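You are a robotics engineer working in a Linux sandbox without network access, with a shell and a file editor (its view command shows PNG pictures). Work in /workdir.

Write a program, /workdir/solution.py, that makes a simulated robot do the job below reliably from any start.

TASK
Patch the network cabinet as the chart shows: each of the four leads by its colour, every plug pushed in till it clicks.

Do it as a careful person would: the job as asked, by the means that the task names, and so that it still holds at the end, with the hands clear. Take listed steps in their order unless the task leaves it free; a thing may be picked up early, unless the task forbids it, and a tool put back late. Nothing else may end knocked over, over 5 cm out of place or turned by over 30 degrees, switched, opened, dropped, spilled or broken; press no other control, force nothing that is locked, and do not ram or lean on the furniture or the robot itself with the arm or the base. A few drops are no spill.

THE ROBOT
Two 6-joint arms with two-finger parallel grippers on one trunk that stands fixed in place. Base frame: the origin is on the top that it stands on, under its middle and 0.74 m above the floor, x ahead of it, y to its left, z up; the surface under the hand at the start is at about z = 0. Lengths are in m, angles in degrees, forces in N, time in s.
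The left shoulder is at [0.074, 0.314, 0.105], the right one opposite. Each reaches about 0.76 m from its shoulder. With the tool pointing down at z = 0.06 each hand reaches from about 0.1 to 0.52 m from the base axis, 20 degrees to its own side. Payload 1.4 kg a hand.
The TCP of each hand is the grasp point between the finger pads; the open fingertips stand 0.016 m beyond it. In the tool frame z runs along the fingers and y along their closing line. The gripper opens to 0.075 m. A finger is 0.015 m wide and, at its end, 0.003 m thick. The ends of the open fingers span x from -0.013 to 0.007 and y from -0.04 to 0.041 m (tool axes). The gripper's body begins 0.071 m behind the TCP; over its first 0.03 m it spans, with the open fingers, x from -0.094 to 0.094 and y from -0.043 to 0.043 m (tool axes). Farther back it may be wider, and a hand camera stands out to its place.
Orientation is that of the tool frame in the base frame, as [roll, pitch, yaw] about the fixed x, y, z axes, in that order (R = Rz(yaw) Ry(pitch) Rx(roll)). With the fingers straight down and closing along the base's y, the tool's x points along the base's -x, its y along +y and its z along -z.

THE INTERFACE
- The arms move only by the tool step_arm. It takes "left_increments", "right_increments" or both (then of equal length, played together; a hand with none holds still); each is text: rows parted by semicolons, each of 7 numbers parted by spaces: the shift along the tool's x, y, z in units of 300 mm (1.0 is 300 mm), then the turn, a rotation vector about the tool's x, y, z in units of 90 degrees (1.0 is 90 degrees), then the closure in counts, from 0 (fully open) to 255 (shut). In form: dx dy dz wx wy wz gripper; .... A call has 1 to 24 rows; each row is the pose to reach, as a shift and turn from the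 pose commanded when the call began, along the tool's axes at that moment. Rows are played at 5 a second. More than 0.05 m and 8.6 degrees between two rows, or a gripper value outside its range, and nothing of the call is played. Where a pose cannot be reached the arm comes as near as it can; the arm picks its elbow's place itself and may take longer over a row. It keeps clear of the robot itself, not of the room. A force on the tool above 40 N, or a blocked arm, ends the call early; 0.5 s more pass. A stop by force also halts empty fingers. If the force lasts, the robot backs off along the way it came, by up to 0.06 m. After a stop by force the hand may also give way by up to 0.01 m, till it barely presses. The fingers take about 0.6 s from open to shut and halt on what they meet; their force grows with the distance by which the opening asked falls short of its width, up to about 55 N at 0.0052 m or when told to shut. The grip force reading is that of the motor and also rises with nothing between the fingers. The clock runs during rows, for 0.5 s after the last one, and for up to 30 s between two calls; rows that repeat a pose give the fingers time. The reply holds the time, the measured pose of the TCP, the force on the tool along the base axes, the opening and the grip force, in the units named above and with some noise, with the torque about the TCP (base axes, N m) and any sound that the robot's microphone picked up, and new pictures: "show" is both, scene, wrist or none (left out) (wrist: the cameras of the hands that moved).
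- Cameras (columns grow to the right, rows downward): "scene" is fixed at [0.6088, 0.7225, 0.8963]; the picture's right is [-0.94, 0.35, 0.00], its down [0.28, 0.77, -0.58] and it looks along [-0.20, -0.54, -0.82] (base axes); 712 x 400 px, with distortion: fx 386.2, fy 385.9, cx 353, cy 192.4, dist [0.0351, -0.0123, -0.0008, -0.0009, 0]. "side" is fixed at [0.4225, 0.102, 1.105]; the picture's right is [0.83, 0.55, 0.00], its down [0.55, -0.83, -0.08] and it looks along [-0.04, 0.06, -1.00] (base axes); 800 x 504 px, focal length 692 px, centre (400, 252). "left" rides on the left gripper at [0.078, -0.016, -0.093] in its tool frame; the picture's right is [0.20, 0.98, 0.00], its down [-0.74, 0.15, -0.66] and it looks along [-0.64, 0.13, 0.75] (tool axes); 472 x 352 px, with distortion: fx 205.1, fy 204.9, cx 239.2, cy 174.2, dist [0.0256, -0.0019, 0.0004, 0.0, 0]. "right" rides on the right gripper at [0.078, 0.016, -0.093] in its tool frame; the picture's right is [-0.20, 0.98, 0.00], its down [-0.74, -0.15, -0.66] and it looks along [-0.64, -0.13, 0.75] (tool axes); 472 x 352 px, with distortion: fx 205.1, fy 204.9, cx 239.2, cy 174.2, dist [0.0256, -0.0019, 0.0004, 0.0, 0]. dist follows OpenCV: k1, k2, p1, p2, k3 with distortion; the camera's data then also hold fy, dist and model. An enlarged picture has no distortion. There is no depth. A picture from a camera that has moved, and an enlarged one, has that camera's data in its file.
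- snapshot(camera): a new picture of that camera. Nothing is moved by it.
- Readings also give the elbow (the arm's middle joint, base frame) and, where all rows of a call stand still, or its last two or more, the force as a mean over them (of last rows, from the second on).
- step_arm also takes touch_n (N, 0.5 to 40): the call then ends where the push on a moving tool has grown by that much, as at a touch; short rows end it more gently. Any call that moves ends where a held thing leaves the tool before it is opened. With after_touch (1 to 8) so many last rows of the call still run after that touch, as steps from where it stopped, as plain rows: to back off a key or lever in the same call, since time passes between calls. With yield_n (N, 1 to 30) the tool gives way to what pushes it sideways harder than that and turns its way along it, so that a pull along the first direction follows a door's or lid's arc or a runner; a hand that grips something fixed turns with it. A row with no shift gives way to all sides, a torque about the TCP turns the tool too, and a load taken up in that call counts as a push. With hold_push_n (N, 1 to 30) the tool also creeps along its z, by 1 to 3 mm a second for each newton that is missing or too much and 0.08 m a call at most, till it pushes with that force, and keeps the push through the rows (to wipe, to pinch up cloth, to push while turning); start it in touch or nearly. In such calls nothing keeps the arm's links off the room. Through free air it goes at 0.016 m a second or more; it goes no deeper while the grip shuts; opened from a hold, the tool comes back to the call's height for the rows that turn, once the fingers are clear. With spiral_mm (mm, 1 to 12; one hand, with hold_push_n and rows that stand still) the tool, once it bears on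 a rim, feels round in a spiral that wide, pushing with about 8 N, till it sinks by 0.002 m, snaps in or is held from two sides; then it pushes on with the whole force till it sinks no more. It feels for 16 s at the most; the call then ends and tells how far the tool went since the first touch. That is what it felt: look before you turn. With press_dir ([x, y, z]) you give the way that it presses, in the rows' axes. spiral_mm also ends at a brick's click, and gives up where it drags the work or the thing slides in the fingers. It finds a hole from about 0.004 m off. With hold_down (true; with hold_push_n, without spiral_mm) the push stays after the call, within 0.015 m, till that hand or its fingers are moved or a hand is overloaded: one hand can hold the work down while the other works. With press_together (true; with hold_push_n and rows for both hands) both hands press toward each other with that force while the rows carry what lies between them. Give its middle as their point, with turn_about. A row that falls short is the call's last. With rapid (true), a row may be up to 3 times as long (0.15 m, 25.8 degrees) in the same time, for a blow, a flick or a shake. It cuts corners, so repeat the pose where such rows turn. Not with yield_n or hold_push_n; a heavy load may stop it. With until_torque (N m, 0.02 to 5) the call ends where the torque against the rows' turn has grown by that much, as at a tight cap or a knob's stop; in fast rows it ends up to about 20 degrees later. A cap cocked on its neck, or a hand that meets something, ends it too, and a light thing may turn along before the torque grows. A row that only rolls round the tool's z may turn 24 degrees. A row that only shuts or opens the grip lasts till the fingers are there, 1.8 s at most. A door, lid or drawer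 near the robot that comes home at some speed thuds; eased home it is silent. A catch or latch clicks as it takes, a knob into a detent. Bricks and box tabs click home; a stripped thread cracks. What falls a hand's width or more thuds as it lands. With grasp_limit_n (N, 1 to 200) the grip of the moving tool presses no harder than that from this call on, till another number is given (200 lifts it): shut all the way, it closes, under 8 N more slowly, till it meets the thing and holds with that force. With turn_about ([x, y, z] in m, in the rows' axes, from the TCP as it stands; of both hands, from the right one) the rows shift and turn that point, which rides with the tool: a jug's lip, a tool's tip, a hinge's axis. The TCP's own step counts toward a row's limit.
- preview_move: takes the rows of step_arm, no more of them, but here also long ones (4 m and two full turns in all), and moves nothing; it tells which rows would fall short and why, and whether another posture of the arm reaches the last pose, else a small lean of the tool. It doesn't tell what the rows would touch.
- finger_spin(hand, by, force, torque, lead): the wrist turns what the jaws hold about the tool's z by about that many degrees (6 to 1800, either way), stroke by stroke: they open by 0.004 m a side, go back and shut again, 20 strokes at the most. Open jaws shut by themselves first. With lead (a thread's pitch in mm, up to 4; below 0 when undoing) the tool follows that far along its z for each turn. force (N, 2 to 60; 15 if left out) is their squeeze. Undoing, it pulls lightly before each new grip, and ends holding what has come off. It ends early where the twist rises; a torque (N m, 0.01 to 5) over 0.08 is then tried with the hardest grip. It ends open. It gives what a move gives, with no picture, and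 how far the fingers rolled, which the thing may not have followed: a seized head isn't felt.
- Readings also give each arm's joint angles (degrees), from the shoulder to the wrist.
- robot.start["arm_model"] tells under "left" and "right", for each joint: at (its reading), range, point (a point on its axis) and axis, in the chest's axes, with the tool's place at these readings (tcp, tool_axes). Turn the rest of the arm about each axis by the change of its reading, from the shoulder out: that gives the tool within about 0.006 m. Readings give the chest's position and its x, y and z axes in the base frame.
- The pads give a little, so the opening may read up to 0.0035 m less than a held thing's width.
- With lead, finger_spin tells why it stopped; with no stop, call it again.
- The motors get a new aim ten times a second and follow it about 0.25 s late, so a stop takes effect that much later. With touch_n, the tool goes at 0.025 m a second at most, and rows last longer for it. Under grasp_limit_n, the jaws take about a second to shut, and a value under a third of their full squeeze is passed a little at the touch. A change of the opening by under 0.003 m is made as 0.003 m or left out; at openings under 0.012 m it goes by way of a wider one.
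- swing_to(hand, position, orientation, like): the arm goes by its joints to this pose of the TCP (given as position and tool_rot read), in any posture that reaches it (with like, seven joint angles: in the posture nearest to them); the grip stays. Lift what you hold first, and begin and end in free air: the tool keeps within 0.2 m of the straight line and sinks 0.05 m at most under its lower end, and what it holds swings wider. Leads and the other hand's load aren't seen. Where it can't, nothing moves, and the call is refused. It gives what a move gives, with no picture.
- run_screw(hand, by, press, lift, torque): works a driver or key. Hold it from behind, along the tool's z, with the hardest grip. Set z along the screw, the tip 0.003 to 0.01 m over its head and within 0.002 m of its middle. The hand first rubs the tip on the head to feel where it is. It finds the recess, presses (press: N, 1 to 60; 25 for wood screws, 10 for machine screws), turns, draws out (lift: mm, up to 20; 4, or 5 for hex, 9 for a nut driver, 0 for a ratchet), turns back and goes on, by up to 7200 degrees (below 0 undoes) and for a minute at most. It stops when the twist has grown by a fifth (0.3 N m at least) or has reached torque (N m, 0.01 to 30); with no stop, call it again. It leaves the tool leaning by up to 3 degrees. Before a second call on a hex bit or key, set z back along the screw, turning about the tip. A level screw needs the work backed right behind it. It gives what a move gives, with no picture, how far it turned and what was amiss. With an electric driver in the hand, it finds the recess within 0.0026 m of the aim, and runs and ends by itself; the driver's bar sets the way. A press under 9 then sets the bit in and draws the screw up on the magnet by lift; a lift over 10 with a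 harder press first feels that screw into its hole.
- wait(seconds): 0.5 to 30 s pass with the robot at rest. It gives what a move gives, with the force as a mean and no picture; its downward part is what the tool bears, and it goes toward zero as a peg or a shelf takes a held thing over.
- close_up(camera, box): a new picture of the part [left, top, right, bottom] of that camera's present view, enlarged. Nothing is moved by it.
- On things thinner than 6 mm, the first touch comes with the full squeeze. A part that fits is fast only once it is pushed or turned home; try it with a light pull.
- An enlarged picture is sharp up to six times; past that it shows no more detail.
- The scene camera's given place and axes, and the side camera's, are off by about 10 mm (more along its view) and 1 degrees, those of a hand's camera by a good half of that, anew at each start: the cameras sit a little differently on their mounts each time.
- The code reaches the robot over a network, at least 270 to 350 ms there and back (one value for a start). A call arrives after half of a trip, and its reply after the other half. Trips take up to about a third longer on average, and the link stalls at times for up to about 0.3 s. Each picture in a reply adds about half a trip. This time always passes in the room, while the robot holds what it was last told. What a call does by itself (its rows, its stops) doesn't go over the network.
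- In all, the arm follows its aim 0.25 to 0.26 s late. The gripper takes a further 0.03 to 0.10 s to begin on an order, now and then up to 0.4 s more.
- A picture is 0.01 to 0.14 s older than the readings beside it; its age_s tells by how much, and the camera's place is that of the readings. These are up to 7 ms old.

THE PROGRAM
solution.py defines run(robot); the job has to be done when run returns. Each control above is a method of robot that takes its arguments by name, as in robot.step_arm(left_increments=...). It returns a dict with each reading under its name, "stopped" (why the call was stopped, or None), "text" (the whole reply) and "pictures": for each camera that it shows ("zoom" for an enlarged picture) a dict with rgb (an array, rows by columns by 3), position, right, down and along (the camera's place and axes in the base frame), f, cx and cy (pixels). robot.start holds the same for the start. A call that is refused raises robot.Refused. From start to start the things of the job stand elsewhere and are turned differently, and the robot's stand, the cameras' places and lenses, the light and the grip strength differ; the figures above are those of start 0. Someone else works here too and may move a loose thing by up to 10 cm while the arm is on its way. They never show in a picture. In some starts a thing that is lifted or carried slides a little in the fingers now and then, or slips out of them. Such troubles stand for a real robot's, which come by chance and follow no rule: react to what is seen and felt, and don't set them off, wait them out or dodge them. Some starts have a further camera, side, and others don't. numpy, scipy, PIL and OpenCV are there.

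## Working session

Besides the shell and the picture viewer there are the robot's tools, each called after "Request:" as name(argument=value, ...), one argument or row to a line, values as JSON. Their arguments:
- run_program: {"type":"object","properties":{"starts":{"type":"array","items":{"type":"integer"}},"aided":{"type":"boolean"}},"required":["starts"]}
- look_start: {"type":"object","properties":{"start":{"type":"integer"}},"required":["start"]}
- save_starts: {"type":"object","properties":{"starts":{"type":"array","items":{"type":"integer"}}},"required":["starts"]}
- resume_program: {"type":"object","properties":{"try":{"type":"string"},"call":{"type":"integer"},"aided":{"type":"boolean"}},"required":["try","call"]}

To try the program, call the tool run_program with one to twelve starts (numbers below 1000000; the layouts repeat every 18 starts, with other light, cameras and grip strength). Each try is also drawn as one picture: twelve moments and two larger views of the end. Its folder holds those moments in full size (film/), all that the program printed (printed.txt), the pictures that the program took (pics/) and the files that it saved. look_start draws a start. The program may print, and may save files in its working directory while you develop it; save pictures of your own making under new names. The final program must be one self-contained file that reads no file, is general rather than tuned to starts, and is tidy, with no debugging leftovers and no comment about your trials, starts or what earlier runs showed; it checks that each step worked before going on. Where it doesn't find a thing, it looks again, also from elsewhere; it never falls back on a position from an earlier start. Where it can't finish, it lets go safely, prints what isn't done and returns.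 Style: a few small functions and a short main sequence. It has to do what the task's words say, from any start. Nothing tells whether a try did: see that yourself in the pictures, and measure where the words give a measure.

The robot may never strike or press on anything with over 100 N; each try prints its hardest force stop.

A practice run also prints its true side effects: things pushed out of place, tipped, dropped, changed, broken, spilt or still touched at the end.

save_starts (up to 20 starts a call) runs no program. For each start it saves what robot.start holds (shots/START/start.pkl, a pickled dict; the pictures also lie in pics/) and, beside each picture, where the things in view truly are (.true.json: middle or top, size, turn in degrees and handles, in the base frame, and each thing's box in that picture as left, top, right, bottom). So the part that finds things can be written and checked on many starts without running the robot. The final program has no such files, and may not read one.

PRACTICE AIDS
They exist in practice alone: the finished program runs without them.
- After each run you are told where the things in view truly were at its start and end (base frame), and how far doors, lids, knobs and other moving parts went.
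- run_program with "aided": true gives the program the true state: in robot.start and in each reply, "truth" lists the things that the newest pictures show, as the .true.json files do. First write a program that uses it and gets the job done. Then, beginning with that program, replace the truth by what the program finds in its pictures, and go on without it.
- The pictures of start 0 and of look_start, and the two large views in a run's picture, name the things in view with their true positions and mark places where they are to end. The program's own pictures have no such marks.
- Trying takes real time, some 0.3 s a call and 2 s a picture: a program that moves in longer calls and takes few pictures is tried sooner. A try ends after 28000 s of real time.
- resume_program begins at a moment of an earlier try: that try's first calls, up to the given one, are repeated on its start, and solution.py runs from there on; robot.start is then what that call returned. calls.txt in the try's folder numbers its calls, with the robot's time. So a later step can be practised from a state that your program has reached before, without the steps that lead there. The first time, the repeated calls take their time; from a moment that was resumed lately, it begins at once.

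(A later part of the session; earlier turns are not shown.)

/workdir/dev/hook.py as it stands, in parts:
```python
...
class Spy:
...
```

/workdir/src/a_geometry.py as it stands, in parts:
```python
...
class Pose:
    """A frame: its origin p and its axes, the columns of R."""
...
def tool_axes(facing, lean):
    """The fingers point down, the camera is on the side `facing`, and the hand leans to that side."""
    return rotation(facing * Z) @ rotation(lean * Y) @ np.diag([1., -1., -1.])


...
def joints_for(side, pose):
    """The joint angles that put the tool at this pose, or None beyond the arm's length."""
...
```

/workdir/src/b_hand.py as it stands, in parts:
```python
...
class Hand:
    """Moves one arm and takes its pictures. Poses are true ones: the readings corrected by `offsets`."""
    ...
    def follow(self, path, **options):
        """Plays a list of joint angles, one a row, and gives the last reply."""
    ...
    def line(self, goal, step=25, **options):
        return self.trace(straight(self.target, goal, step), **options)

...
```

```bash
cd /workdir && cat src/b_hand.py src/c_cabinet.py src/d_calibrate.py
```

```text
# ------------------------------------------------------------------ a hand

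class Hand:
    """Moves one arm and takes its pictures. Poses are true ones: the readings corrected by `offsets`."""

    def __init__(self, robot, side):
        self.robot, self.side = robot, side
        self.offsets, self.closure = np.zeros(6), 0
        self.read(robot.start)
        self.aim = self.reading
        self.whole = robot.start['pictures'][side]
        self.mount = self.given_mount = self.reading.inverse() @ camera_pose(self.whole)

    def read(self, reply):
        roll, pitch, yaw = reply[self.side + '_tool_rot']
        axes = rotation(yaw * Z) @ rotation(pitch * Y) @ rotation(roll * X)
        self.reading = Pose(1000 * np.array(reply[self.side + '_position']), axes)
        self.gap = 1000 * reply[self.side + '_finger_gap']
        return reply

    @property
    def q(self):
        return joints_for(self.side, self.reading) + self.offsets

    @property
    def pose(self):
        return forward(self.side, self.q)[0]

    @property
    def target(self):
        """Where the tool is told to be."""
        return forward(self.side, joints_for(self.side, self.aim) + self.offsets)[0]

    def margin(self, pose):
        """How far the joints are from their limits at this pose; below 0 it is out of reach."""
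        q = joints_for(self.side, pose)
        return -90 if q is None else min((q - self.offsets - LOWEST).min(), (HIGHEST - q + self.offsets).min())

    def follow(self, path, **options):
        """Plays a list of joint angles, one a row, and gives the last reply."""
        aims = [forward(self.side, np.clip(q - self.offsets, LOWEST + .5, HIGHEST - .5))[0] for q in path]
        for first in range(0, len(aims), 24):
            steps = [self.aim.inverse() @ aim for aim in aims[first:first + 24]]
            rows = [' '.join('%.5f' % value for value in (*step.p / 300, *turn_of(step.R) / 90)) + ' %d' % self.closure
                    for step in steps]
            reply = self.read(self.robot.step_arm(**{self.side + '_increments': ';'.join(rows)}, **options))
            self.aim = self.reading if reply['stopped'] else self.aim @ steps[-1]
            if reply['stopped']:
                break
        return reply

    def trace(self, poses, **options):
        path = [joints_for(self.side, pose) for pose in poses]
        if any(q is None for q in path):
            raise Trouble('a move is out of reach')
        return self.follow(path, **options)

    def line(self, goal, step=25, **options):
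        return self.trace(straight(self.target, goal, step), **options)

    def grip(self, gap, force=200):
        self.closure = int(np.clip(255 * (1 - gap / 75), 0, 255))
        return self.trace([self.target] * 2, grasp_limit_n=force)

    def look(self, at=None, zoom=1):
        """The camera's whole picture, or the part around a point enlarged."""
        if at is None:
            return View(self, self.robot.snapshot(camera=self.side)['pictures'][self.side])
        size = np.array(self.whole['rgb'].shape[1::-1])
        local = (self.pose @ self.mount).local(at)
        middle = np.array([self.whole['cx'], self.whole['cy']]) + self.whole['f'] * local[:2] / local[2]
        corner = np.clip(middle - size / zoom / 2, 0, size - size / zoom)
        box = [float(value) for value in (*corner, *corner + size / zoom)]
        return View(self, self.robot.close_up(camera=self.side, box=box)['pictures']['zoom'])


def straight(start, goal, step, turn=7):
    """Poses along a straight line, at most `step` and `turn` apart."""
    length, angle = start.apart(goal)
    count = int(max(length / step, angle / turn)) + 1
    return [start.toward(goal, (i + 1) / count) for i in range(count)]


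def by_joints(side, start, goal, step=35, turn=7.5):
    """Joint angles evenly from start to goal, so close that the tool's poses are at most `step` and `turn` apart."""
    poses = [forward(side, q)[0] for q in np.linspace(start, goal, 9)]
    length, angle = 8 * np.max([a.apart(b) for a, b in zip(poses, poses[1:])], axis=0)
    return list(np.linspace(start, goal, int(max(length / step, angle / turn)) + 2)[1:])


# ------------------------------------------------------------------ seeing the cabinet

FACE = 42  # height of the boxes' tops
SWITCH, PANEL, SUPPLY = (-120, 120, -78, -14), (-137, 53, 18, 82), (66, 138, 18, 82)
SOCKETS = {'UPLINK': (-90, -40), '1': (-35, -40), '2': (20, -40), 'POWER': (85, -40), 'LINE IN': (-112, 45),
           'LIVING': (-66, 45), 'BEDROOM': (-20, 45), 'WALL PAD': (26, 45), 'DC OUT': (100, 45)}
ROUND = ('POWER', 'DC OUT')


def socket_place(name):
    return np.array([*SOCKETS[name], FACE], float)


def balanced(view):
    """The picture with the table's grey brought to (1, 1, 1)."""
    rgb = view.rgb.astype(np.float32)
    light = rgb.min(axis=2)
    grey = (light > .6 * np.percentile(light, 90)) & (light > .75 * rgb.max(axis=2))
    return rgb / (np.median(rgb[grey], axis=0) if grey.any() else 200)


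def blueness(rgb):
    red, green, blue = np.moveaxis(rgb, -1, 0)
    return np.clip(np.minimum(blue - red, 2 * (blue - green)) / (blue + red + .1) / .25 - .2, 0, 1)


def inside(points, box, margin=0):
    x, y = points[..., 0], points[..., 1]
    return (x > box[0] - margin) & (x < box[1] + margin) & (y > box[2] - margin) & (y < box[3] + margin)


def guess_cabinet(view):
    """Where the pattern of the three boxes fits the picture best, as (score, the cabinet's frame)."""
    step, rgb = 5, balanced(view)
    points = grid(Pose((*SHOULDER[view.hand.side][:2] + (250, 0), FACE)), 400, 450, step)
    blue = view.sample(blueness(rgb), points)
    dark = view.sample(np.clip(1.6 - 2 * rgb.max(axis=2), 0, 1) * (1 - blueness(rgb)), points)
    white = view.sample(np.clip(4 * rgb.min(axis=2) - 2.6, 0, 1), points)
    best = (0, None)
    for yaw in range(-180, 0, 4):
        spots = upright(0, 0, yaw).local(grid(Pose(), 180, 180, step))
        switch, panel, supply = (inside(spots, box).astype(np.float32) for box in (SWITCH, PANEL, SUPPLY))
        around = inside(spots, (-150, 150, -125, 100)) & ~inside(spots, (-125, 125, -100, -10))
        score = (cv2.filter2D(blue, -1, (switch - 1.5 * around).astype(np.float32)) + .3 * cv2.filter2D(white, -1, panel)
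                 + .3 * cv2.filter2D(dark, -1, supply)) / switch.sum()
        row, column = np.unravel_index(score.argmax(), score.shape)
        if score.max() > best[0]:
            best = (score.max(), upright(*points[row, column, :2], yaw))
    return best


def socket_contrast(view, points, step, is_round):
    """For each of a grid's points: how much darker a socket there is than its rim, in the mean and on its worst side."""
    grey = view.sample(np.log(view.rgb.mean(axis=2, dtype=np.float32) + 20), points)
    x, y, _ = np.moveaxis(grid(Pose(), 9, 7, step), -1, 0)
    across = abs(x) - abs(y) - (0 if is_round else 2)
    out = np.hypot(x, y) - 3.1 if is_round else np.maximum(abs(x) - 6.5, abs(y) - 4.5)
    edge = out * np.exp(-.5 * (out / max(.6, step)) ** 2)
    sides = []
    for part in ((across > 0) & (x > 0), (across > 0) & (x < 0), (across <= 0) & (y > 0), (across <= 0) & (y < 0)):
        rim, hole = np.maximum(edge * part, 0), np.maximum(-edge * part, 0)
        sides.append(cv2.filter2D(grey, -1, (rim / rim.sum() - hole / hole.sum()).astype(np.float32)))
    seen = cv2.erode(view.shows(points).astype(np.uint8), np.ones(x.shape, np.uint8))
    return np.mean(sides, axis=0) * seen, np.min(sides, axis=0) * seen


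def peak(score):
    """Row and column of a map's highest point, between the samples."""
    row, column = np.unravel_index(score[1:-1, 1:-1].argmax(), np.subtract(score.shape, 2))
    lines = score[row:row + 3, column + 1], score[row + 1, column:column + 3]
    return np.array([row, column]) + 1 + [np.clip((a - c) / min(2 * (a - 2 * b + c), -1e-9), -1, 1) for a, b, c in lines]


def find_socket(view, cabinet, name, radius, shift=(0, 0, 0)):
    """The pixel of a socket's middle, looked for within `radius` of where it should be, or None."""
    step = .25
    frame = Pose(cabinet(socket_place(name) + shift), cabinet.R)
    points = grid(frame, radius + 9, radius + 9, step)
    mean, worst = socket_contrast(view, points, step, name in ROUND)
    near = np.linalg.norm(points - frame.p, axis=-1) < radius
    spot = peak(np.where(near, mean + worst, 0))
    row, column = np.round(spot).astype(int)
    if worst[row, column] < max(.04, .35 * mean[row, column]) or not near[row - 1:row + 2, column - 1:column + 2].all():
        return None
    spot = peak(mean[row - 3:row + 4, column - 3:column + 4]) + (row - 3, column - 3)
    return view.project(points[0, 0] + step * frame.R[:, :2] @ spot[::-1])


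def find_sockets(view, cabinet, search):
    """Pixels of the sockets by name; the whole pattern may lie up to `search` from where it should."""
    points = grid(cabinet + FACE * Z, 150 + search, 80 + search, 1)
    maps = [np.clip(socket_contrast(view, points, 1, kind)[1], 0, .25) for kind in (False, True)]
    maps = [cv2.GaussianBlur(cv2.dilate(each, np.ones((5, 5), np.uint8)), (0, 0), 1.5) for each in maps]
    places, best = np.array([socket_place(name) - FACE * Z for name in SOCKETS]), (-1, None)
    for yaw in np.linspace(-.25, .25, 9) * search:
        for scale in 1 + np.linspace(-.003, .003, 7) * search:
            for squeeze in 1 + np.linspace(-.003, .003, 3) * search:
                moved = np.round(places * (scale, scale * squeeze, 0) @ rotation(yaw * Z).T).astype(int)
                total = sum(maps[name in ROUND][80 + v:81 + v + 2 * search, 150 + u:151 + u + 2 * search]
                            for name, (u, v, _) in zip(SOCKETS, moved))
                if total.max() > best[0]:
                    row, column = np.unravel_index(total.argmax(), total.shape)
                    best = (total.max(), moved + (column - search, row - search, 0) - places)
    found = {name: find_socket(view, cabinet, name, 5, shift) for name, shift in zip(SOCKETS, best[1])}
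    return {name: pixel for name, pixel in found.items() if pixel is not None}


def socket_errors(view, cabinet, sockets, pose):
    places = cabinet([socket_place(name) for name in sockets])
    return (view.project(places, pose) - list(sockets.values())).ravel()


def agreeing(view, cabinet, sockets):
    """Those of the found sockets that fit one pose of the camera."""
    while len(sockets) >= 5:
        def misfit(x):
            return np.r_[socket_errors(view, cabinet, sockets, view.pose @ Pose(x[:3], rotation(x[3:]))), x / (3 * [60] + 3 * [10])]
        errors = np.linalg.norm(least_squares(misfit, np.zeros(6)).fun[:-6].reshape(-1, 2), axis=1)
        if errors.max() < .7:
            return sockets
        sockets = {name: pixel for (name, pixel), error in zip(sockets.items(), errors) if error < errors.max()}
    return {}


# ------------------------------------------------------------------ calibration

def fingertip(views, point):
    """The pixel of the finger's end near a point of the tool, from views with the same opening."""
    size, fine = 30, 4
    near = views[0].project(point, views[0].hand.mount)
    bright = np.max([view.rgb.max(axis=2) for view in views], axis=0)
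    patch = cv2.getRectSubPix(bright, (2 * size + 1,) * 2, tuple(near), patchType=cv2.CV_32F)
    patch = cv2.resize(patch, None, fx=fine, fy=fine, interpolation=cv2.INTER_CUBIC)
    dark, light = np.percentile(patch, [3, 70])
    parts = cv2.connectedComponents((patch < .55 * dark + .45 * light).astype(np.uint8))[1]
    rows, columns = np.nonzero(parts == np.bincount(parts[-1], parts[-1] > 0).argmax())
    end = rows < rows.min() + 4 * fine
    return near + (np.array([columns[end].mean(), rows[end].mean()]) + .5) / fine - .5 - size


def fingertips(views):
    """Points of the tool and their pixels: the ends of the open fingers and of the shut ones."""
    opened, shut = [view for view in views if view.gap > 72], [view for view in views if view.gap < 3]
    seen = [(opened, (3, -38.8, 14.5)), (opened, (3, 38.8, 14.5)), (shut, (3, 0, 14.5))]
    return [(point, fingertip(group, point)) for group, point in seen if group]


def calibrate(hand, cabinet, sightings, views):
    """Fits the joints' offsets, the camera's seat and the cabinet's place to the sockets and fingertips seen.

    Gives the cabinet's frame and the largest error, in pixels, that is left at a fingertip.
    """
    tips = fingertips(views)

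    def parts(x):
        return x[:6], hand.given_mount @ Pose(x[6:9], rotation(x[9:12])), cabinet @ upright(*x[12:15]), x[15:].reshape(-1, 6)

    def misfit(x):
        offsets, mount, frame, plays = parts(x)
        errors = [views[0].project(point, mount) - pixel for point, pixel in tips]
        errors += [socket_errors(view, frame, sockets, forward(hand.side, view.q + offsets + play)[0] @ mount)
                   for (view, sockets), play in zip(sightings, plays)]
        return np.r_[np.concatenate(errors) / .2, x[:12] / np.repeat([1.5, 1.5, 8, .6], 3), x[12:15] / 100, x[15:] / .2]

    rough = least_squares(misfit, np.zeros(15 + 6 * len(sightings)), loss='soft_l1')
    fit = least_squares(misfit, rough.x, loss='cauchy', f_scale=2)
    hand.offsets, hand.mount, cabinet, plays = parts(fit.x)
    for (view, _), play in zip(sightings, plays):
        view.play = play
    for view in views:
        view.place()
    return cabinet, .2 * abs(fit.fun[:2 * len(tips)]).max()


def correct(view, cabinet, sockets):
    """Corrects a view's pose for the play in the joints, by the sockets that it shows."""
    def misfit(play):
        pose = forward(view.hand.side, view.q + view.hand.offsets + play)[0] @ view.hand.mount
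        return np.r_[socket_errors(view, cabinet, sockets, pose) / (.1 + view.f / 2000), play / .3]

    view.play = least_squares(misfit, np.zeros(6), loss='soft_l1').x
    view.place()


# ------------------------------------------------------------------ the chart

COLOURS = ('yellow', 'green', 'red', 'black')
BOARD = Pose((0, -96, 0), rotation(62 * X))  # the chart's face, from the middle of its lower edge
CHART_SHAPE = np.vstack([BOARD(block(-215, 215, 0, 305, -5, 0)), block(-150, 150, 96, 97, 0, 1)])


def on_chart(points):
    """Where the chart draws these points of the cabinet, in the chart's frame."""
    return BOARD(np.asarray(points, float) * (1.3, 1.3, 0) + (0, 129, 0))


def colour_map(view, colour):
    """How much each pixel is of a lead's colour, from 0 to 1."""
    red, green, blue = np.moveaxis(balanced(view), -1, 0)
    top = np.maximum(np.maximum(red, green), blue)
    if colour == 'black':
        return np.clip((.52 - top) / .25, 0, 1)
    lead = {'yellow': np.minimum(red, green) - blue - 2 * np.maximum(abs(red - green) - .2 * top, 0),
            'green': 1.4 * (green - np.maximum(red, blue)), 'red': red - 1.3 * np.maximum(green, blue) + .15 * top}[colour]
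    return np.clip((lead / (top + .08) - .15) / .25, 0, 1)


def find_chart(views, cabinet):
    """The chart's frame, from the blue and the dark field of its drawing, and how well they fit."""
    spots = grid(Pose(), 150, 96, 12).reshape(-1, 3)
    weights = np.array([inside(spots, SWITCH) - .7 * ~inside(spots, SWITCH, 4), .6 * inside(spots, SUPPLY) - .3 * (
        inside(spots, SUPPLY, 16) & ~inside(spots, SUPPLY, 4))])
    maps = []
    for view in views:
        free = ~view.gripper() & ~view.covered([cabinet(block(-150, 150, -95, 95, 0, FACE))])
        blue = blueness(balanced(view))
        maps.append([cv2.GaussianBlur(each * free, (0, 0), 1.5) for each in (blue, colour_map(view, 'black') * (1 - blue))])

    def best_of(places):
        points = np.array([(cabinet @ upright(*place))(on_chart(spots)) for place in places])
        scores = sum(view.sample(each, points) @ weight for view, pair in zip(views, maps) for each, weight in zip(pair, weights))
        return places[scores.argmax()], scores.max() / inside(spots, SWITCH).sum()

    place, score = best_of(np.mgrid[-300:301:20, 140:460:15, -45:46:7.5].reshape(3, -1).T)
    place, score = best_of(place + np.mgrid[-18:19:3, -15:16:3, -7.5:8:1.5].reshape(3, -1).T)
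    return cabinet @ upright(*place), score


def read_chart(views, chart):
    """The two sockets that the chart joins for each colour, as (back row, front row)."""
    votes = {colour: dict.fromkeys(SOCKETS, 0.) for colour in COLOURS}
    for view in views:
        hidden = view.gripper().astype(np.float32)
        for colour in COLOURS:
            shade = colour_map(view, colour)
            for name in SOCKETS:
                dot = chart(on_chart(grid(Pose(socket_place(name)), 7.5, 7.5, 1.5)))
                if view.shows(dot).all() and not view.sample(hidden, dot).any() and (name in ROUND) == (colour == 'black'):
                    votes[colour][name] += view.sample(shade, dot).mean()
    rows = [[name for name in SOCKETS if SOCKETS[name][1] * side > 0] for side in (1, -1)]
    plan = {colour: tuple(max(row, key=votes[colour].get) for row in rows) for colour in COLOURS}
    if min(votes[colour][name] for colour in COLOURS for name in plan[colour]) < .15 or len(set(sum(plan.values(), ()))) < 8:
        raise Trouble('the chart cannot be read')
    return plan
```

```bash
cd /workdir && cat dev/hook.py dev/logs.py dev/off.py dev/truth.py dev/s1.py dev/mk.sh tmp/mont.py tmp/t3.py
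```

```text
# ---- development hooks
import pickle, time
np.set_printoptions(suppress=True, precision=1, linewidth=250)
LOG = []
class Spy:
    def __init__(s, robot):
        s.r = robot; s.start = robot.start; s.Refused = robot.Refused; s.n = 0; s.last = robot.start; s.f = open('log.pkl', 'wb')
        pickle.dump(('start', {}, robot.start), s.f)
    def __getattr__(s, name):
        def call(**kw):
            o = getattr(s.r, name)(**kw); s.n += 1; s.last = o
            pickle.dump((name, kw, o), s.f); s.f.flush()
            return o
        return call
import pickle
def calls(run):
    out=[]
    with open(f'/workdir/runs/{run}/log.pkl','rb') as f:
        while True:
            try: out.append(pickle.load(f))
            except EOFError: return out
"""offline helpers"""
import sys,glob,pickle,importlib,types,numpy as np,cv2
sys.path[:0]=['/workdir/dev','/workdir/tmp']
from logs import calls
from mont import mont
exec(''.join(open(f).read() for f in sorted(glob.glob('/workdir/src/[a-y]_*.py'))))
np.set_printoptions(suppress=True,precision=1,linewidth=220)
def replay(run):
    """hands and the list of (call index, side, view)"""
    L=calls(run);r=types.SimpleNamespace(start=L[0][2]);H={s:Hand(r,s) for s in('left','right')};V=[]
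    for i,(n,k,o) in enumerate(L):
        if 'left_position' in o:
            for h in H.values(): h.read(o)
        for name,p in o.get('pictures',{}).items():
            side=k.get('camera') if name=='zoom' else name
            if side in H: v=View(H[side],p);v.index=i;v.truth=o.get('truth');V.append(v)
    return L,H,V
def true_pose(L,name):
    t=[t for t in L[0][2]['truth'] if t['name']==name][0]
    return upright(t['centre'][0]*1e3,t['centre'][1]*1e3,t['yaw'])
def runs(n): return sorted([r.split('/')[-1] for r in glob.glob(f'/workdir/runs/{n}_*')],key=lambda r:int(r.split('start')[1]))
import json,glob,numpy as np
def things(s):
    T={}
    for f in glob.glob(f'/workdir/shots/{s}/pics/*.true.json'):
        for t in json.load(open(f))['things']: T[(t['name'],tuple(t['centre']))]=t
    return list(T.values())
MAIN={s:'left' if s in(0,2,3,8,13) else 'right' for s in range(18)}
def run(robot):
    robot = Spy(robot)
    for side, sign in (('left', -1), ('right', 1)):
        h = Hand(robot, side)
        h.look()
        q = np.array([h.q[0], -20, 105, 85, 90, 0.])
        h.follow(by_joints(side, h.q, q)); h.look()
        h.closure = 255
        for a in (-10, 35):
            q = np.array([sign * a, -20, 105, 85, 90, 0.])
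            h.follow(by_joints(side, h.q, q)); h.look()
        q = np.array([sign * 25, -25, 88, 86, 90, 0.])
        h.follow(by_joints(side, h.q, q)); h.look()
        print(side, h.q - q, h.pose.p)
#!/bin/bash
cd /workdir; cat src/[a-y]_*.py "$@" > solution.py
import sys, cv2, numpy as np
def mont(files, out, cols=3, w=None):
    ims=[cv2.imread(f) if isinstance(f,str) else f for f in files]
    if w: ims=[cv2.resize(i,(w,int(i.shape[0]*w/i.shape[1])),interpolation=cv2.INTER_AREA if i.shape[1]>w else cv2.INTER_CUBIC) for i in ims]
    H=max(i.shape[0] for i in ims);W=max(i.shape[1] for i in ims)
    rows=(len(ims)+cols-1)//cols
    S=np.zeros((rows*H,cols*W,3),np.uint8)
    for k,i in enumerate(ims):
        i=i.copy()
        if isinstance(files[k],str): cv2.putText(i,files[k].split('/')[-1][:-4],(3,14),0,0.5,(255,0,255),1)
        S[k//cols*H:k//cols*H+i.shape[0],k%cols*W:k%cols*W+i.shape[1]]=i
    cv2.imwrite(out,S)
if __name__=='__main__':
    mont(sys.argv[4:],sys.argv[1],int(sys.argv[2]),int(sys.argv[3]) or None)
exec(open('/workdir/dev/off.py').read())
import time
from truth import MAIN
for run in runs('011'):
    L,H,V=replay(run);T=true_pose(L,'network cabinet');CH=true_pose(L,'patch chart');h=H[MAIN[int(run.split('start')[1])]];t=time.time()
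    vs=[v for v in V if v.hand is h];F=[]
    for v in vs[3:]:
        sc,c=guess_cabinet(v);F.append((agreeing(v,c,find_sockets(v,c,30)),v,c))
    so,v,c=max(F,key=lambda f:len(f[0]))
    cab,e=calibrate(h,c,[(v,so)],vs)
    S=[(v,agreeing(v,cab,find_sockets(v,cab,10))) for v in vs];S=[s for s in S if s[1]]
    cab,e=calibrate(h,cab,S,vs)
    ch,sc=find_chart(vs,cab)
    try: plan=' '.join('/'.join(p) for p in read_chart(vs,ch).values())
    except Trouble as x: plan=x
    d=T.inverse()@cab;d2=(T.inverse()@CH).inverse()@(cab.inverse()@ch)
    print(run,len(S),'%.1f'%e,h.offsets,(h.given_mount.inverse()@h.mount).p,d.p[:2],turn_of(d.R)[2:],'chart %.1f'%sc,d2.p[:2],turn_of(d2.R)[2:],plan,'%.1f'%(time.time()-t))
```

```bash
cd /workdir && ls runs | tr '\n' ' ' && ls runs/010_start13 runs/010_start13/pics | tr '\n' ' ' && cat dev/e7.py dev/ex.py && cat dev/last.sh
```

```text
002_start0 003_start13 004_start13 005_start13 006_start13 007_start13 008_start13 009_start13 010_start13 011_start0 011_start1 011_start12 011_start13 011_start15 011_start17 011_start2 011_start4 011_start5 011_start6 011_start7 011_start9 runs/010_start13: calls.txt film film.png log.pkl pics printed.txt solution.py  runs/010_start13/pics: 042_left.json 042_left.png 044_side.json 044_side.png 046_zoom.json 046_zoom.png 048_zoom.json 048_zoom.png 051_zoom.json 051_zoom.png 053_zoom.json 053_zoom.png 055_zoom.json 055_zoom.png 058_zoom.json 058_zoom.png 059_left.json 059_left.png 060_zoom.json 060_zoom.png 061_zoom.json 061_zoom.png def run(robot):
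    side=robot.snapshot(camera='side')['pictures']['side']
    A=Arm(robot,'left');A.g=255
    C=Rz(np.radians(-135));O=np.array([.308,.108,0])
    cab=lambda u,v,z:O+C@np.array([u,v,z])*1e-3
    def look(tag,z=6):
        o=zoom(robot,'side',side,A.p+[0,0,-.02],z)
        c,y,t=held(o,A.p)
        print('   ',tag,'plug in cab',np.round(C.T@(c-O)*1e3,1),y,t,'in tool',np.round(A.R.T@(c-A.p)*1e3,1))
        return c,t
    A.by(C@[0,-.002,0],step=.002);look('shift')
    for k in range(5):
        o=A.by([0,0,-.004],step=.002);look('down')
    o=A.play([(A.cp,A.cR)]*10,hold_push_n=28,press_dir=[float(v) for v in A.cR.T@[0,0,-1]],show='wrist');look('push')
    zoom(robot,'left',o['pictures']['left'],A.p+[0,0,-.02],3)
import pickle, time, json
def unit(v): return np.asarray(v,float)/np.linalg.norm(v)
def rotvec(R): return Ro.from_matrix(R).as_rotvec()
def rot(v): return Ro.from_rotvec(v).as_matrix()
LOG=[]
class Arm:
    def __init__(s,robot,h,cmd=None):
        s.r=robot;s.h=h;s.read(robot.start);s.cp,s.cR=s.p.copy(),s.R.copy();s.g=0
    def read(s,o):
        s.o=o;h=s.h
        s.p=np.array(o[h+'_position']);s.R=Ro.from_euler('xyz',o[h+'_tool_rot'],degrees=True).as_matrix()
        s.q=np.delete(o[h+'_joint angles'],2);s.f=np.array(o[h+'_contact_force']);s.gap=o[h+'_finger_gap']
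    def say(s,tag):
        o=s.o
        extra={k:v for k,v in o.items() if k not in('text','pictures','truth','time','stopped') and not k.startswith(('left','right','chest','arm_'))}
        print(tag,'t',o['time'],'p',s.p,'err',np.round((s.p-s.cp)*1e3,1),np.round(np.degrees(rotvec(s.R@s.cR.T)),1),'F',s.f,'gap',s.gap,o[s.h+'_grip_force'],(o['stopped'] or '')[:75].replace('stopped in row','ST').replace('the force on the tool',''),{k:v for k,v in extra.items() if not k.startswith('stop')} or '')
    def play(s,poses,**kw):
        rows=[]
        for p,R in poses:
            rows.append(' '.join('%.5f'%v for v in [*(s.cR.T@(p-s.cp)/.3),*(rotvec(s.cR.T@R)/(np.pi/2))])+' %d'%s.g)
        o=s.r.step_arm(**{s.h+'_increments':';'.join(rows)},**kw);s.read(o)
        s.cp,s.cR=poses[-1]
        s.say('play');LOG.append((s.cp,s.cR,{k:v for k,v in o.items() if k not in('pictures','text')},kw));pickle.dump(LOG,open('log.pkl','wb'))
        if o['stopped']: s.cp,s.cR=s.p.copy(),s.R.copy()
        return o
    def line(s,p,R=None,step=.03,turn=7,hold=0,**kw):
        R=s.cR if R is None else R;p=np.array(p,float)
        w=rotvec(s.cR.T@R);n=int(max(np.linalg.norm(p-s.cp)/step,np.degrees(np.linalg.norm(w))/turn))+1
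        P=[(s.cp+(p-s.cp)*k/n,s.cR@rot(w*k/n)) for k in range(1,n+1)]
        P+=[P[-1]]*hold
        for i in range(0,len(P),24):
            o=s.play(P[i:i+24],**kw)
            if o['stopped']: break
        return o
    def by(s,d,**kw): return s.line(s.cp+np.array(d),**kw)
    def swing(s,p,R):
        o=s.r.swing_to(hand=s.h,position=[float(v) for v in p],orientation=[float(v) for v in Ro.from_matrix(R).as_euler('xyz',degrees=True)])
        s.read(o);s.cp,s.cR=np.array(p,float),R;s.say('swing')
    def grip(s,gap,**kw):
        s.g=int(np.clip(255*(1-gap/.075),0,255));return s.play([(s.cp,s.cR)]*2,**kw)
def project(c,P):
    d=np.asarray(P,float)-c['position']
    return np.stack([c['cx']+c['f']*(d@c['right'])/(d@c['along']),c['cy']+c['f']*(d@c['down'])/(d@c['along'])],-1)
def zoom(robot,cam,c,P,z):
    h,w=c['rgb'].shape[:2];u=project(c,P) if len(P)==3 else np.array(P)
    u=np.clip(u,[w/z/2,h/z/2],[w-w/z/2,h-h/z/2])
    return robot.close_up(camera=cam,box=[float(v) for v in(u[0]-w/z/2,u[1]-h/z/2,u[0]+w/z/2,u[1]+h/z/2)])
np.set_printoptions(suppress=True,linewidth=250)
def held(o,p,name='yellow plug'):
    t=min([t for t in o['truth'] if t['name']==name],key=lambda t:np.linalg.norm(np.array(t['centre'])-p))
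    return np.array(t['centre']),t['yaw'],t['tilt']
def reach(A,p,R,n=2,gain=.9,**kw):
    for k in range(n):
        o=A.line(A.cp+gain*(p-A.p),rot(gain*rotvec(R@A.R.T))@A.cR,step=.003,**kw)
    return o
#!/bin/bash
# montage of the zooms of the last run
cd /workdir; R=$(ls -d runs/* | tail -1); Z=($(ls $R/pics/*zoom.png)); python3 tmp/mont.py tmp/m.png ${1:-4} ${2:-450} ${Z[@]:${3:-0}:${4:-16}}; date
```

View /workdir/start0/pics/000_side.png

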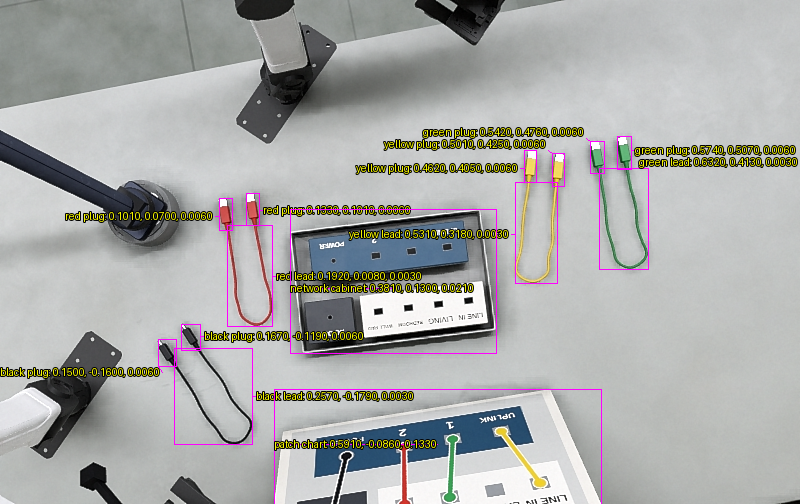

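View /workdir/start0/pics/000_scene.png

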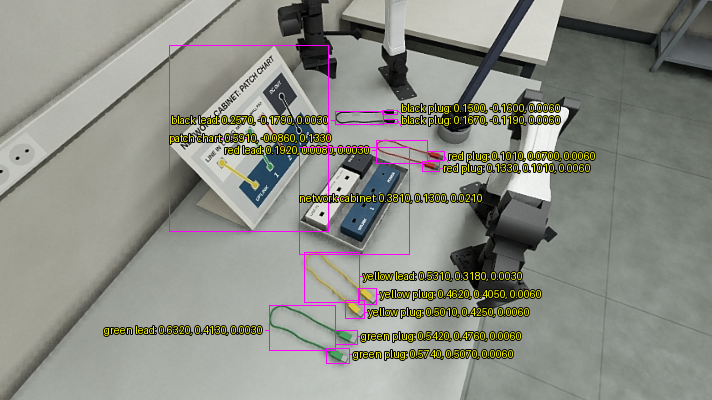

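```bash
cd /workdir && ls runs/004_start13/pics runs/008_start13/pics runs/009_start13/pics | grep png | tr '\n' ' '; cat dev/e2.py dev/e3.py dev/e4.py dev/e5.py dev/e6.py | cut -c1-220; python3 tmp/mont.py tmp/m.png 4 450 runs/010_start13/pics/0{42_left,46_zoom,51_zoom,58_zoom,59_left,60_zoom,61_zoom}.png
```

```text
000_left.png 000_right.png 000_scene.png 000_side.png 001_left.png 002_zoom.png 003_left.png 005_zoom.png 006_left.png 007_zoom.png 008_left.png 010_zoom.png 011_zoom.png 012_left.png 013_zoom.png 014_zoom.png 017_left.png 018_zoom.png 019_zoom.png 022_zoom.png 024_zoom.png 027_zoom.png 029_zoom.png 031_zoom.png 034_side.png 037_zoom.png 039_zoom.png 029_side.png 033_zoom.png 035_left.png 036_zoom.png 037_left.png 038_zoom.png 039_zoom.png 042_zoom.png 044_zoom.png 046_zoom.png 047_left.png 049_zoom.png 050_zoom.png 039_zoom.png 040_side.png 041_left.png 043_zoom.png 044_zoom.png def run(robot):
    side=robot.start['pictures']['side']
    A=Arm(robot,'left')
    P=np.array([.307,.312,.006]);az=-121-90
    A.g=130
    o=A.line(P+[0,0,.035],tool(az,25),show='wrist')
    zoom(robot,'left',o['pictures']['left'],P,3)
    o=A.line(P+[0,0,.035],tool(az,-30),show='wrist')
    zoom(robot,'left',o['pictures']['left'],P,3)
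    o=A.line(P+[0,0,.035],tool(az+70,-30),show='wrist')
    zoom(robot,'left',o['pictures']['left'],P,3)
    o=A.line(P+[0,0,.03],tool(az,0),show='wrist')
    zoom(robot,'left',o['pictures']['left'],P,3)
    zoom(robot,'side',side,P,5)
    o=A.line(P+[0,0,-.01],touch_n=5,show='wrist')
    print(o['text'])
    zoom(robot,'left',o['pictures']['left'],P,3)
    zoom(robot,'side',side,P,5)
    A.by([0,0,.001])
    o=A.grip(0,grasp_limit_n=10,show='wrist')
    zoom(robot,'left',o['pictures']['left'],P,3)
    zoom(robot,'side',side,P,5)
    for k in range(4):
        o=A.by([0,0,.05],step=.01)
        zoom(robot,'side',side,[.35,.33,.1],1.6)
        print([(t['centre'],t['yaw'],t['tilt']) for t in o['truth'] if t['name']=='yellow plug'])
    A.line(A.cp,tool(az,-50))
    zoom(robot,'side',side,[.35,.33,.1],1.6)
    A.by([0,0,.12],step=.01)
    robot.snapshot(camera='side')
    A.by([0,0,-.12],step=.01)
    zoom(robot,'side',side,[.35,.33,.1],1.6)
    o=A.by([0,0,-.12],step=.01)
    zoom(robot,'side',side,[.35,.33,.1],1.6)
def held(o,p,name='yellow plug'):
    t=min([t for t in o['truth'] if t['name']==name],key=lambda t:np.linalg.norm(np.array(t['centre'])-p))
    return np.array(t['centre']),t['yaw'],t['tilt']
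def run(robot):
    side=robot.start['pictures']['side']
    A=Arm(robot,'left')
    P=np.array([.307,.312,.006]);az=-121-90
    C=Rz(np.radians(-135));O=np.array([.308,.108,0])
    cab=lambda u,v,z:O+C@np.array([u,v,z])*1e-3
    def look(tag,z=5):
        o=zoom(robot,'side',side,A.p+[0,0,-.01],z)
        c,y,t=held(o,A.p)
        print('   ',tag,'plug in cab',np.round(C.T@(c-O)*1e3,1),y,t,'in tool',np.round(A.R.T@(c-A.p)*1e3,1))
        return c,t
    A.g=130
    A.line(P+[0,0,.03],tool(az,0))
    A.line(P+[0,0,-.01],touch_n=5)
    A.by([0,0,.001])
    A.grip(0,grasp_limit_n=8)
    A.by([0,0,.07])
    R=tool(-225,-35);G=np.array([-.003,0,.0105])
    def at(th,dv=0):
        a=np.radians(th);return cab(-100,-14+dv+26*np.cos(a)+4*np.sin(a),35+26*np.sin(a))-R@G
    A.line(at(35,5)+[0,0,.03],R)
    A.line(at(35,5),step=.01)
    c,t=look('before')
    e=c-(A.cp+R@[-.001,0,.0105]);print(e)
    for th in (45,60,75,90):
        A.line(at(th)-e,step=.003);look(th)
    o=A.by([0,0,.02],show='wrist');c,t=look('up')
    zoom(robot,'left',o['pictures']['left'],A.p+[0,0,-.02],3)
    R=tool(-225,-35-t)
    A.line(A.cp+cab(-111,45.5,42+25.5+12)-c,R)
    for k in range(2):
        c,t=look('hover');o=A.by(cab(-111,45.5,42+25.5+6)-c,show='wrist')
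    look('hover')
    zoom(robot,'left',o['pictures']['left'],A.p+[0,0,-.02],3)
    A.grip(0,grasp_limit_n=40)
    A.by([0,0,-.025],touch_n=6,step=.002);look('touch')
    o=A.play([(A.cp,A.cR)]*10,hold_push_n=20,spiral_mm=4,press_dir=[float(v) for v in A.cR.T@[0,0,-1]],show='wrist');look('push')
    zoom(robot,'left',o['pictures']['left'],A.p+[0,0,-.02],3)
def held(o,p,name='yellow plug'):
    t=min([t for t in o['truth'] if t['name']==name],key=lambda t:np.linalg.norm(np.array(t['centre'])-p))
    return np.array(t['centre']),t['yaw'],t['tilt']
def run(robot):
    side=robot.snapshot(camera='side')['pictures']['side']
    A=Arm(robot,'left');A.g=255
    C=Rz(np.radians(-135));O=np.array([.308,.108,0])
    cab=lambda u,v,z:O+C@np.array([u,v,z])*1e-3
    def look(tag,z=5):
        o=zoom(robot,'side',side,A.p+[0,0,-.01],z)
        c,y,t=held(o,A.p)
        print('   ',tag,'plug in cab',np.round(C.T@(c-O)*1e3,1),y,t,'in tool',np.round(A.R.T@(c-A.p)*1e3,1))
        return c,t
    R=tool(-225,-48);G=np.array([.001,0,.0105])
    A.line(cab(-100,9,80)-R@G,R)
    A.line(cab(-100,9,51)-R@G,R,step=.01)
    A.grip(0,grasp_limit_n=2)
    look('before')
    for v in (3,-3,-9,-15):
        A.line(cab(-100,v,52)-R@G,step=.002);c,t=look(v)
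        if t<8: break
    A.by(C@[0,.006,0]);look('back')
def run(robot):
    side=robot.start['pictures']['side']
    A=Arm(robot,'left')
    P=np.array([.307,.312,.006]);az=-121-90
    C=Rz(np.radians(-135));O=np.array([.308,.108,0])
    cab=lambda u,v,z:O+C@np.array([u,v,z])*1e-3
    def look(tag,z=5):
        o=zoom(robot,'side',side,A.p+[0,0,-.01],z)
        c,y,t=held(o,A.p)
        print('   ',tag,'plug in cab',np.round(C.T@(c-O)*1e3,1),y,t,'in tool',np.round(A.R.T@(c-A.p)*1e3,1))
        return c,t
    A.g=130
    A.line(P+[0,0,.03]-.002*tool(az,0)[:,0],tool(az,0))
    A.by([0,0,-.04],touch_n=5)
    A.by([0,0,.001])
    A.grip(0,grasp_limit_n=2)
    A.by([0,0,.07])
    R=tool(-225,-45);G=np.array([.003,0,.0105])
    A.line(cab(-100,10,80)-R@G,R)
    A.line(cab(-100,10,49)-R@G,R,step=.01)
    look('before')
    for v,z,b in ((2,51,42),(-4,53,35),(-9,54,28),(-12,55,20),(-14,55,15)):
        R=tool(-225,-b)
        reach(A,cab(-100,v,z)-R@G,R);c,t=look(v)
def run(robot):
    side=robot.snapshot(camera='side')['pictures']['side']
    A=Arm(robot,'left');A.g=255
    C=Rz(np.radians(-135));O=np.array([.308,.108,0])
    cab=lambda u,v,z:O+C@np.array([u,v,z])*1e-3
    def look(tag,z=6):
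        o=zoom(robot,'side',side,A.p+[0,0,-.02],z)
        c,y,t=held(o,A.p)
        print('   ',tag,'plug in cab',np.round(C.T@(c-O)*1e3,1),y,t,'in tool',np.round(A.R.T@(c-A.p)*1e3,1))
        return c,t
    A.by(C@[0,.012,.035])
    A.cp,A.cR=A.p.copy(),A.R.copy()
    A.grip(0,grasp_limit_n=50)
    A.line(A.cp+C@[-.011,.04,0],tool(-225,-34))
    for k in range(2):
        c,t=look('hover');o=A.by(cab(-111,45.5,42+25.5+5)-c,show='wrist')
    look('hover')
    zoom(robot,'left',o['pictures']['left'],A.p+[0,0,-.025],3)
    A.by([0,0,-.008],step=.002);look('down8')
    A.by([0,0,-.006],step=.002);look('down14')
    A.by([0,0,-.006],step=.002);look('down20')
    o=A.play([(A.cp,A.cR)]*10,hold_push_n=15,press_dir=[float(v) for v in A.cR.T@[0,0,-1]],show='wrist');look('push')
    zoom(robot,'left',o['pictures']['left'],A.p+[0,0,-.02],3)
```

View /workdir/tmp/m.png

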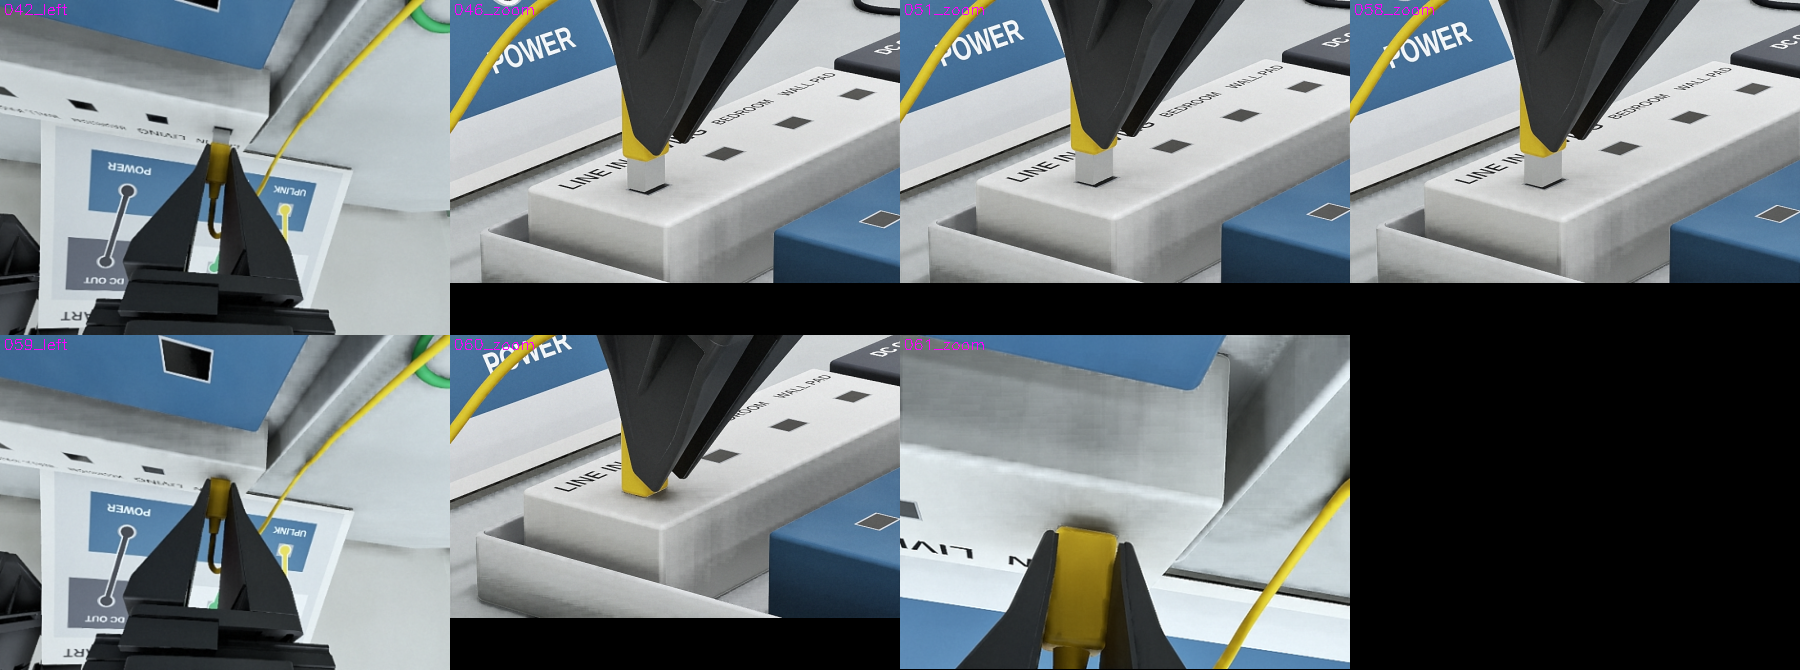

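```bash
cd /workdir && cat > dev/s2.py <<'EOF'
def run(robot):
    robot = Spy(robot)
    h = Hand(robot, 'left')
    goal = Pose((330, 330, 120), tool_axes(185, 18))
    h.line(goal)
    q0 = joints_for('left', goal)
    out = []
    for d in [0, .2, .4, .6, .8, 1, 1.5, 2, 2.2, 2, 1.8, 1.6, 1.4, 1.2, 1, .8, .6, .4, .2, 0, -.2, -.4, -.5, -.6, -.7]:
        h.follow([q0 + d]); out.append(np.r_[d, h.q - q0])
    for d in (0, .3, .1):
        h.follow([q0 + d + a * (-1) ** i for i, a in enumerate(np.linspace(1.6, 0, 12))]); out.append(np.r_[d, h.q - q0])
    np.save('out.npy', out)
EOF
dev/mk.sh dev/hook.py dev/s2.py
```

```text
(no output)
```

Request:
run_program(
  starts=[13,1,2],
  aided=true,
)

```text
start 13: the program crashed; ended at 30 s after 27 calls; force stops 0; side effects: none; picture: runs/012_start13/film.png
truly, at the start (base frame, m): yellow lead middle [0.411, 0.289, 0.005]; yellow plug middle [0.32, 0.359, 0.006], turned -116.0 degrees; yellow plug middle [0.307, 0.312, 0.006], turned -121.0 degrees; green lead middle [0.404, 0.336, 0.003]; green plug middle [0.403, 0.444, 0.006], turned -164.0 degrees; green plug middle [0.36, 0.438, 0.006], turned -170.0 degrees; red lead middle [0.123, -0.012, 0.003]; red plug middle [0.085, 0.091, 0.006], turned -148.0 degrees; red plug middle [0.048, 0.068, 0.006], turned -148.0 degrees; black lead middle [0.194, -0.198, 0.003]; black plug middle [0.122, -0.117, 0.006], turned -127.0 degrees; black plug middle [0.096, -0.152, 0.006], turned -127.0 degrees; network cabinet middle [0.308, 0.108, 0.021], turned -135.0 degrees; patch chart middle [0.577, 0.011, 0.133], turned -136.0 degrees
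truly, at the end (base frame, m): yellow lead middle [0.411, 0.289, 0.005]; yellow plug middle [0.32, 0.359, 0.006], turned -116.0 degrees; yellow plug middle [0.307, 0.312, 0.006], turned -121.0 degrees; green lead middle [0.404, 0.336, 0.003]; green plug middle [0.403, 0.444, 0.006], turned -164.0 degrees; green plug middle [0.36, 0.438, 0.006], turned -170.0 degrees; red lead middle [0.123, -0.012, 0.003]; red plug middle [0.085, 0.091, 0.006], turned -148.0 degrees; red plug middle [0.048, 0.068, 0.006], turned -148.0 degrees; black lead middle [0.194, -0.198, 0.003]; black plug middle [0.122, -0.117, 0.006], turned -127.0 degrees; black plug middle [0.096, -0.152, 0.006], turned -127.0 degrees; network cabinet middle [0.308, 0.108, 0.021], turned -135.0 degrees; patch chart middle [0.577, 0.011, 0.133], turned -136.0 degrees
Traceback (most recent call last):
  File "solution.py", line 551, in run
    h.follow([q0 + d + a * (-1) ** i for i, a in enumerate(np.linspace(1.6, 0, 12))]); out.append(np.r_[d, h.q - q0])
    ~~~~~~~~^^^^^^^^^^^^^^^^^^^^^^^^^^^^^^^^^^^^^^^^^^^^^^^^^^^^^^^^^^^^^^^^^^^^^^^^^
  File "solution.py", line 236, in follow
    reply = self.read(self.robot.step_arm(**{self.side + '_increments': ';'.join(rows)}, **options))
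                      ~~~~~~~~~~~~~~~~~~~^^^^^^^^^^^^^^^^^^^^^^^^^^^^^^^^^^^^^^^^^^^^^^^^^^^^^^^^^^
  File "solution.py", line 537, in call
    o = getattr(s.r, name)(**kw); s.n += 1; s.last = o
Refused: row 2 steps farther than a row can; nothing moved

start 1: the program crashed; ended at 28 s after 27 calls; force stops 0; side effects: none; picture: runs/012_start1/film.png
truly, at the start (base frame, m): yellow lead middle [0.273, -0.112, 0.003]; yellow plug middle [0.164, -0.132, 0.006], turned -68.0 degrees; yellow plug middle [0.18, -0.173, 0.006], turned -68.0 degrees; green lead middle [0.22, 0.038, 0.003]; green plug middle [0.116, 0.001, 0.006], turned -59.0 degrees; green plug middle [0.139, -0.037, 0.006], turned -59.0 degrees; red lead middle [0.327, -0.628, 0.003]; red plug middle [0.219, -0.605, 0.006], turned -91.0 degrees; red plug middle [0.219, -0.649, 0.006], turned -91.0 degrees; black lead middle [0.162, -0.645, 0.003]; black plug middle [0.077, -0.579, 0.006], turned -83.0 degrees; black plug middle [0.082, -0.623, 0.006], turned -83.0 degrees; patch chart middle [0.499, -0.332, 0.133], turned -98.0 degrees; network cabinet middle [0.241, -0.385, 0.021], turned -99.0 degrees
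truly, at the end (base frame, m): yellow lead middle [0.273, -0.112, 0.003]; yellow plug middle [0.164, -0.132, 0.006], turned -68.0 degrees; yellow plug middle [0.18, -0.173, 0.006], turned -68.0 degrees; green lead middle [0.22, 0.038, 0.003]; green plug middle [0.116, 0.001, 0.006], turned -59.0 degrees; green plug middle [0.139, -0.037, 0.006], turned -59.0 degrees; red lead middle [0.327, -0.628, 0.003]; red plug middle [0.219, -0.605, 0.006], turned -91.0 degrees; red plug middle [0.219, -0.649, 0.006], turned -91.0 degrees; black lead middle [0.162, -0.645, 0.003]; black plug middle [0.077, -0.579, 0.006], turned -83.0 degrees; black plug middle [0.082, -0.623, 0.006], turned -83.0 degrees; patch chart middle [0.499, -0.332, 0.133], turned -98.0 degrees; network cabinet middle [0.241, -0.385, 0.021], turned -99.0 degrees
Traceback (most recent call last):
  File "solution.py", line 551, in run
    h.follow([q0 + d + a * (-1) ** i for i, a in enumerate(np.linspace(1.6, 0, 12))]); out.append(np.r_[d, h.q - q0])
    ~~~~~~~~^^^^^^^^^^^^^^^^^^^^^^^^^^^^^^^^^^^^^^^^^^^^^^^^^^^^^^^^^^^^^^^^^^^^^^^^^
  File "solution.py", line 236, in follow
    reply = self.read(self.robot.step_arm(**{self.side + '_increments': ';'.join(rows)}, **options))
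                      ~~~~~~~~~~~~~~~~~~~^^^^^^^^^^^^^^^^^^^^^^^^^^^^^^^^^^^^^^^^^^^^^^^^^^^^^^^^^^
  File "solution.py", line 537, in call
    o = getattr(s.r, name)(**kw); s.n += 1; s.last = o
Refused: row 2 steps farther than a row can; nothing moved

start 2: the program crashed; ended at 27 s after 27 calls; force stops 0; side effects: none; picture: runs/012_start2/film.png
truly, at the start (base frame, m): yellow lead middle [0.659, 0.252, 0.003]; yellow plug middle [0.589, 0.337, 0.006], turned -129.0 degrees; yellow plug middle [0.561, 0.303, 0.006], turned -129.0 degrees; green lead middle [0.554, 0.399, 0.003]; green plug middle [0.48, 0.479, 0.006], turned -130.0 degrees; green plug middle [0.452, 0.445, 0.006], turned -130.0 degrees; red lead middle [0.291, -0.029, 0.003]; red plug middle [0.206, 0.041, 0.006], turned -118.0 degrees; red plug middle [0.185, 0.002, 0.006], turned -118.0 degrees; black lead middle [0.188, -0.117, 0.003]; black plug middle [0.123, -0.03, 0.006], turned -132.0 degrees; black plug middle [0.094, -0.063, 0.006], turned -132.0 degrees; network cabinet middle [0.403, 0.156, 0.021], turned -119.0 degrees; patch chart middle [0.648, -0.027, 0.133], turned -145.0 degrees
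truly, at the end (base frame, m): yellow lead middle [0.659, 0.252, 0.003]; yellow plug middle [0.589, 0.337, 0.006], turned -129.0 degrees; yellow plug middle [0.561, 0.303, 0.006], turned -129.0 degrees; green lead middle [0.554, 0.399, 0.003]; green plug middle [0.48, 0.479, 0.006], turned -130.0 degrees; green plug middle [0.452, 0.445, 0.006], turned -130.0 degrees; red lead middle [0.291, -0.029, 0.003]; red plug middle [0.206, 0.041, 0.006], turned -118.0 degrees; red plug middle [0.185, 0.002, 0.006], turned -118.0 degrees; black lead middle [0.188, -0.117, 0.003]; black plug middle [0.123, -0.03, 0.006], turned -132.0 degrees; black plug middle [0.094, -0.063, 0.006], turned -132.0 degrees; network cabinet middle [0.403, 0.156, 0.021], turned -119.0 degrees; patch chart middle [0.648, -0.027, 0.133], turned -145.0 degrees
Traceback (most recent call last):
  File "solution.py", line 551, in run
    h.follow([q0 + d + a * (-1) ** i for i, a in enumerate(np.linspace(1.6, 0, 12))]); out.append(np.r_[d, h.q - q0])
    ~~~~~~~~^^^^^^^^^^^^^^^^^^^^^^^^^^^^^^^^^^^^^^^^^^^^^^^^^^^^^^^^^^^^^^^^^^^^^^^^^
  File "solution.py", line 236, in follow
    reply = self.read(self.robot.step_arm(**{self.side + '_increments': ';'.join(rows)}, **options))
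                      ~~~~~~~~~~~~~~~~~~~^^^^^^^^^^^^^^^^^^^^^^^^^^^^^^^^^^^^^^^^^^^^^^^^^^^^^^^^^^
  File "solution.py", line 537, in call
    o = getattr(s.r, name)(**kw); s.n += 1; s.last = o
Refused: row 2 steps farther than a row can; nothing moved
```

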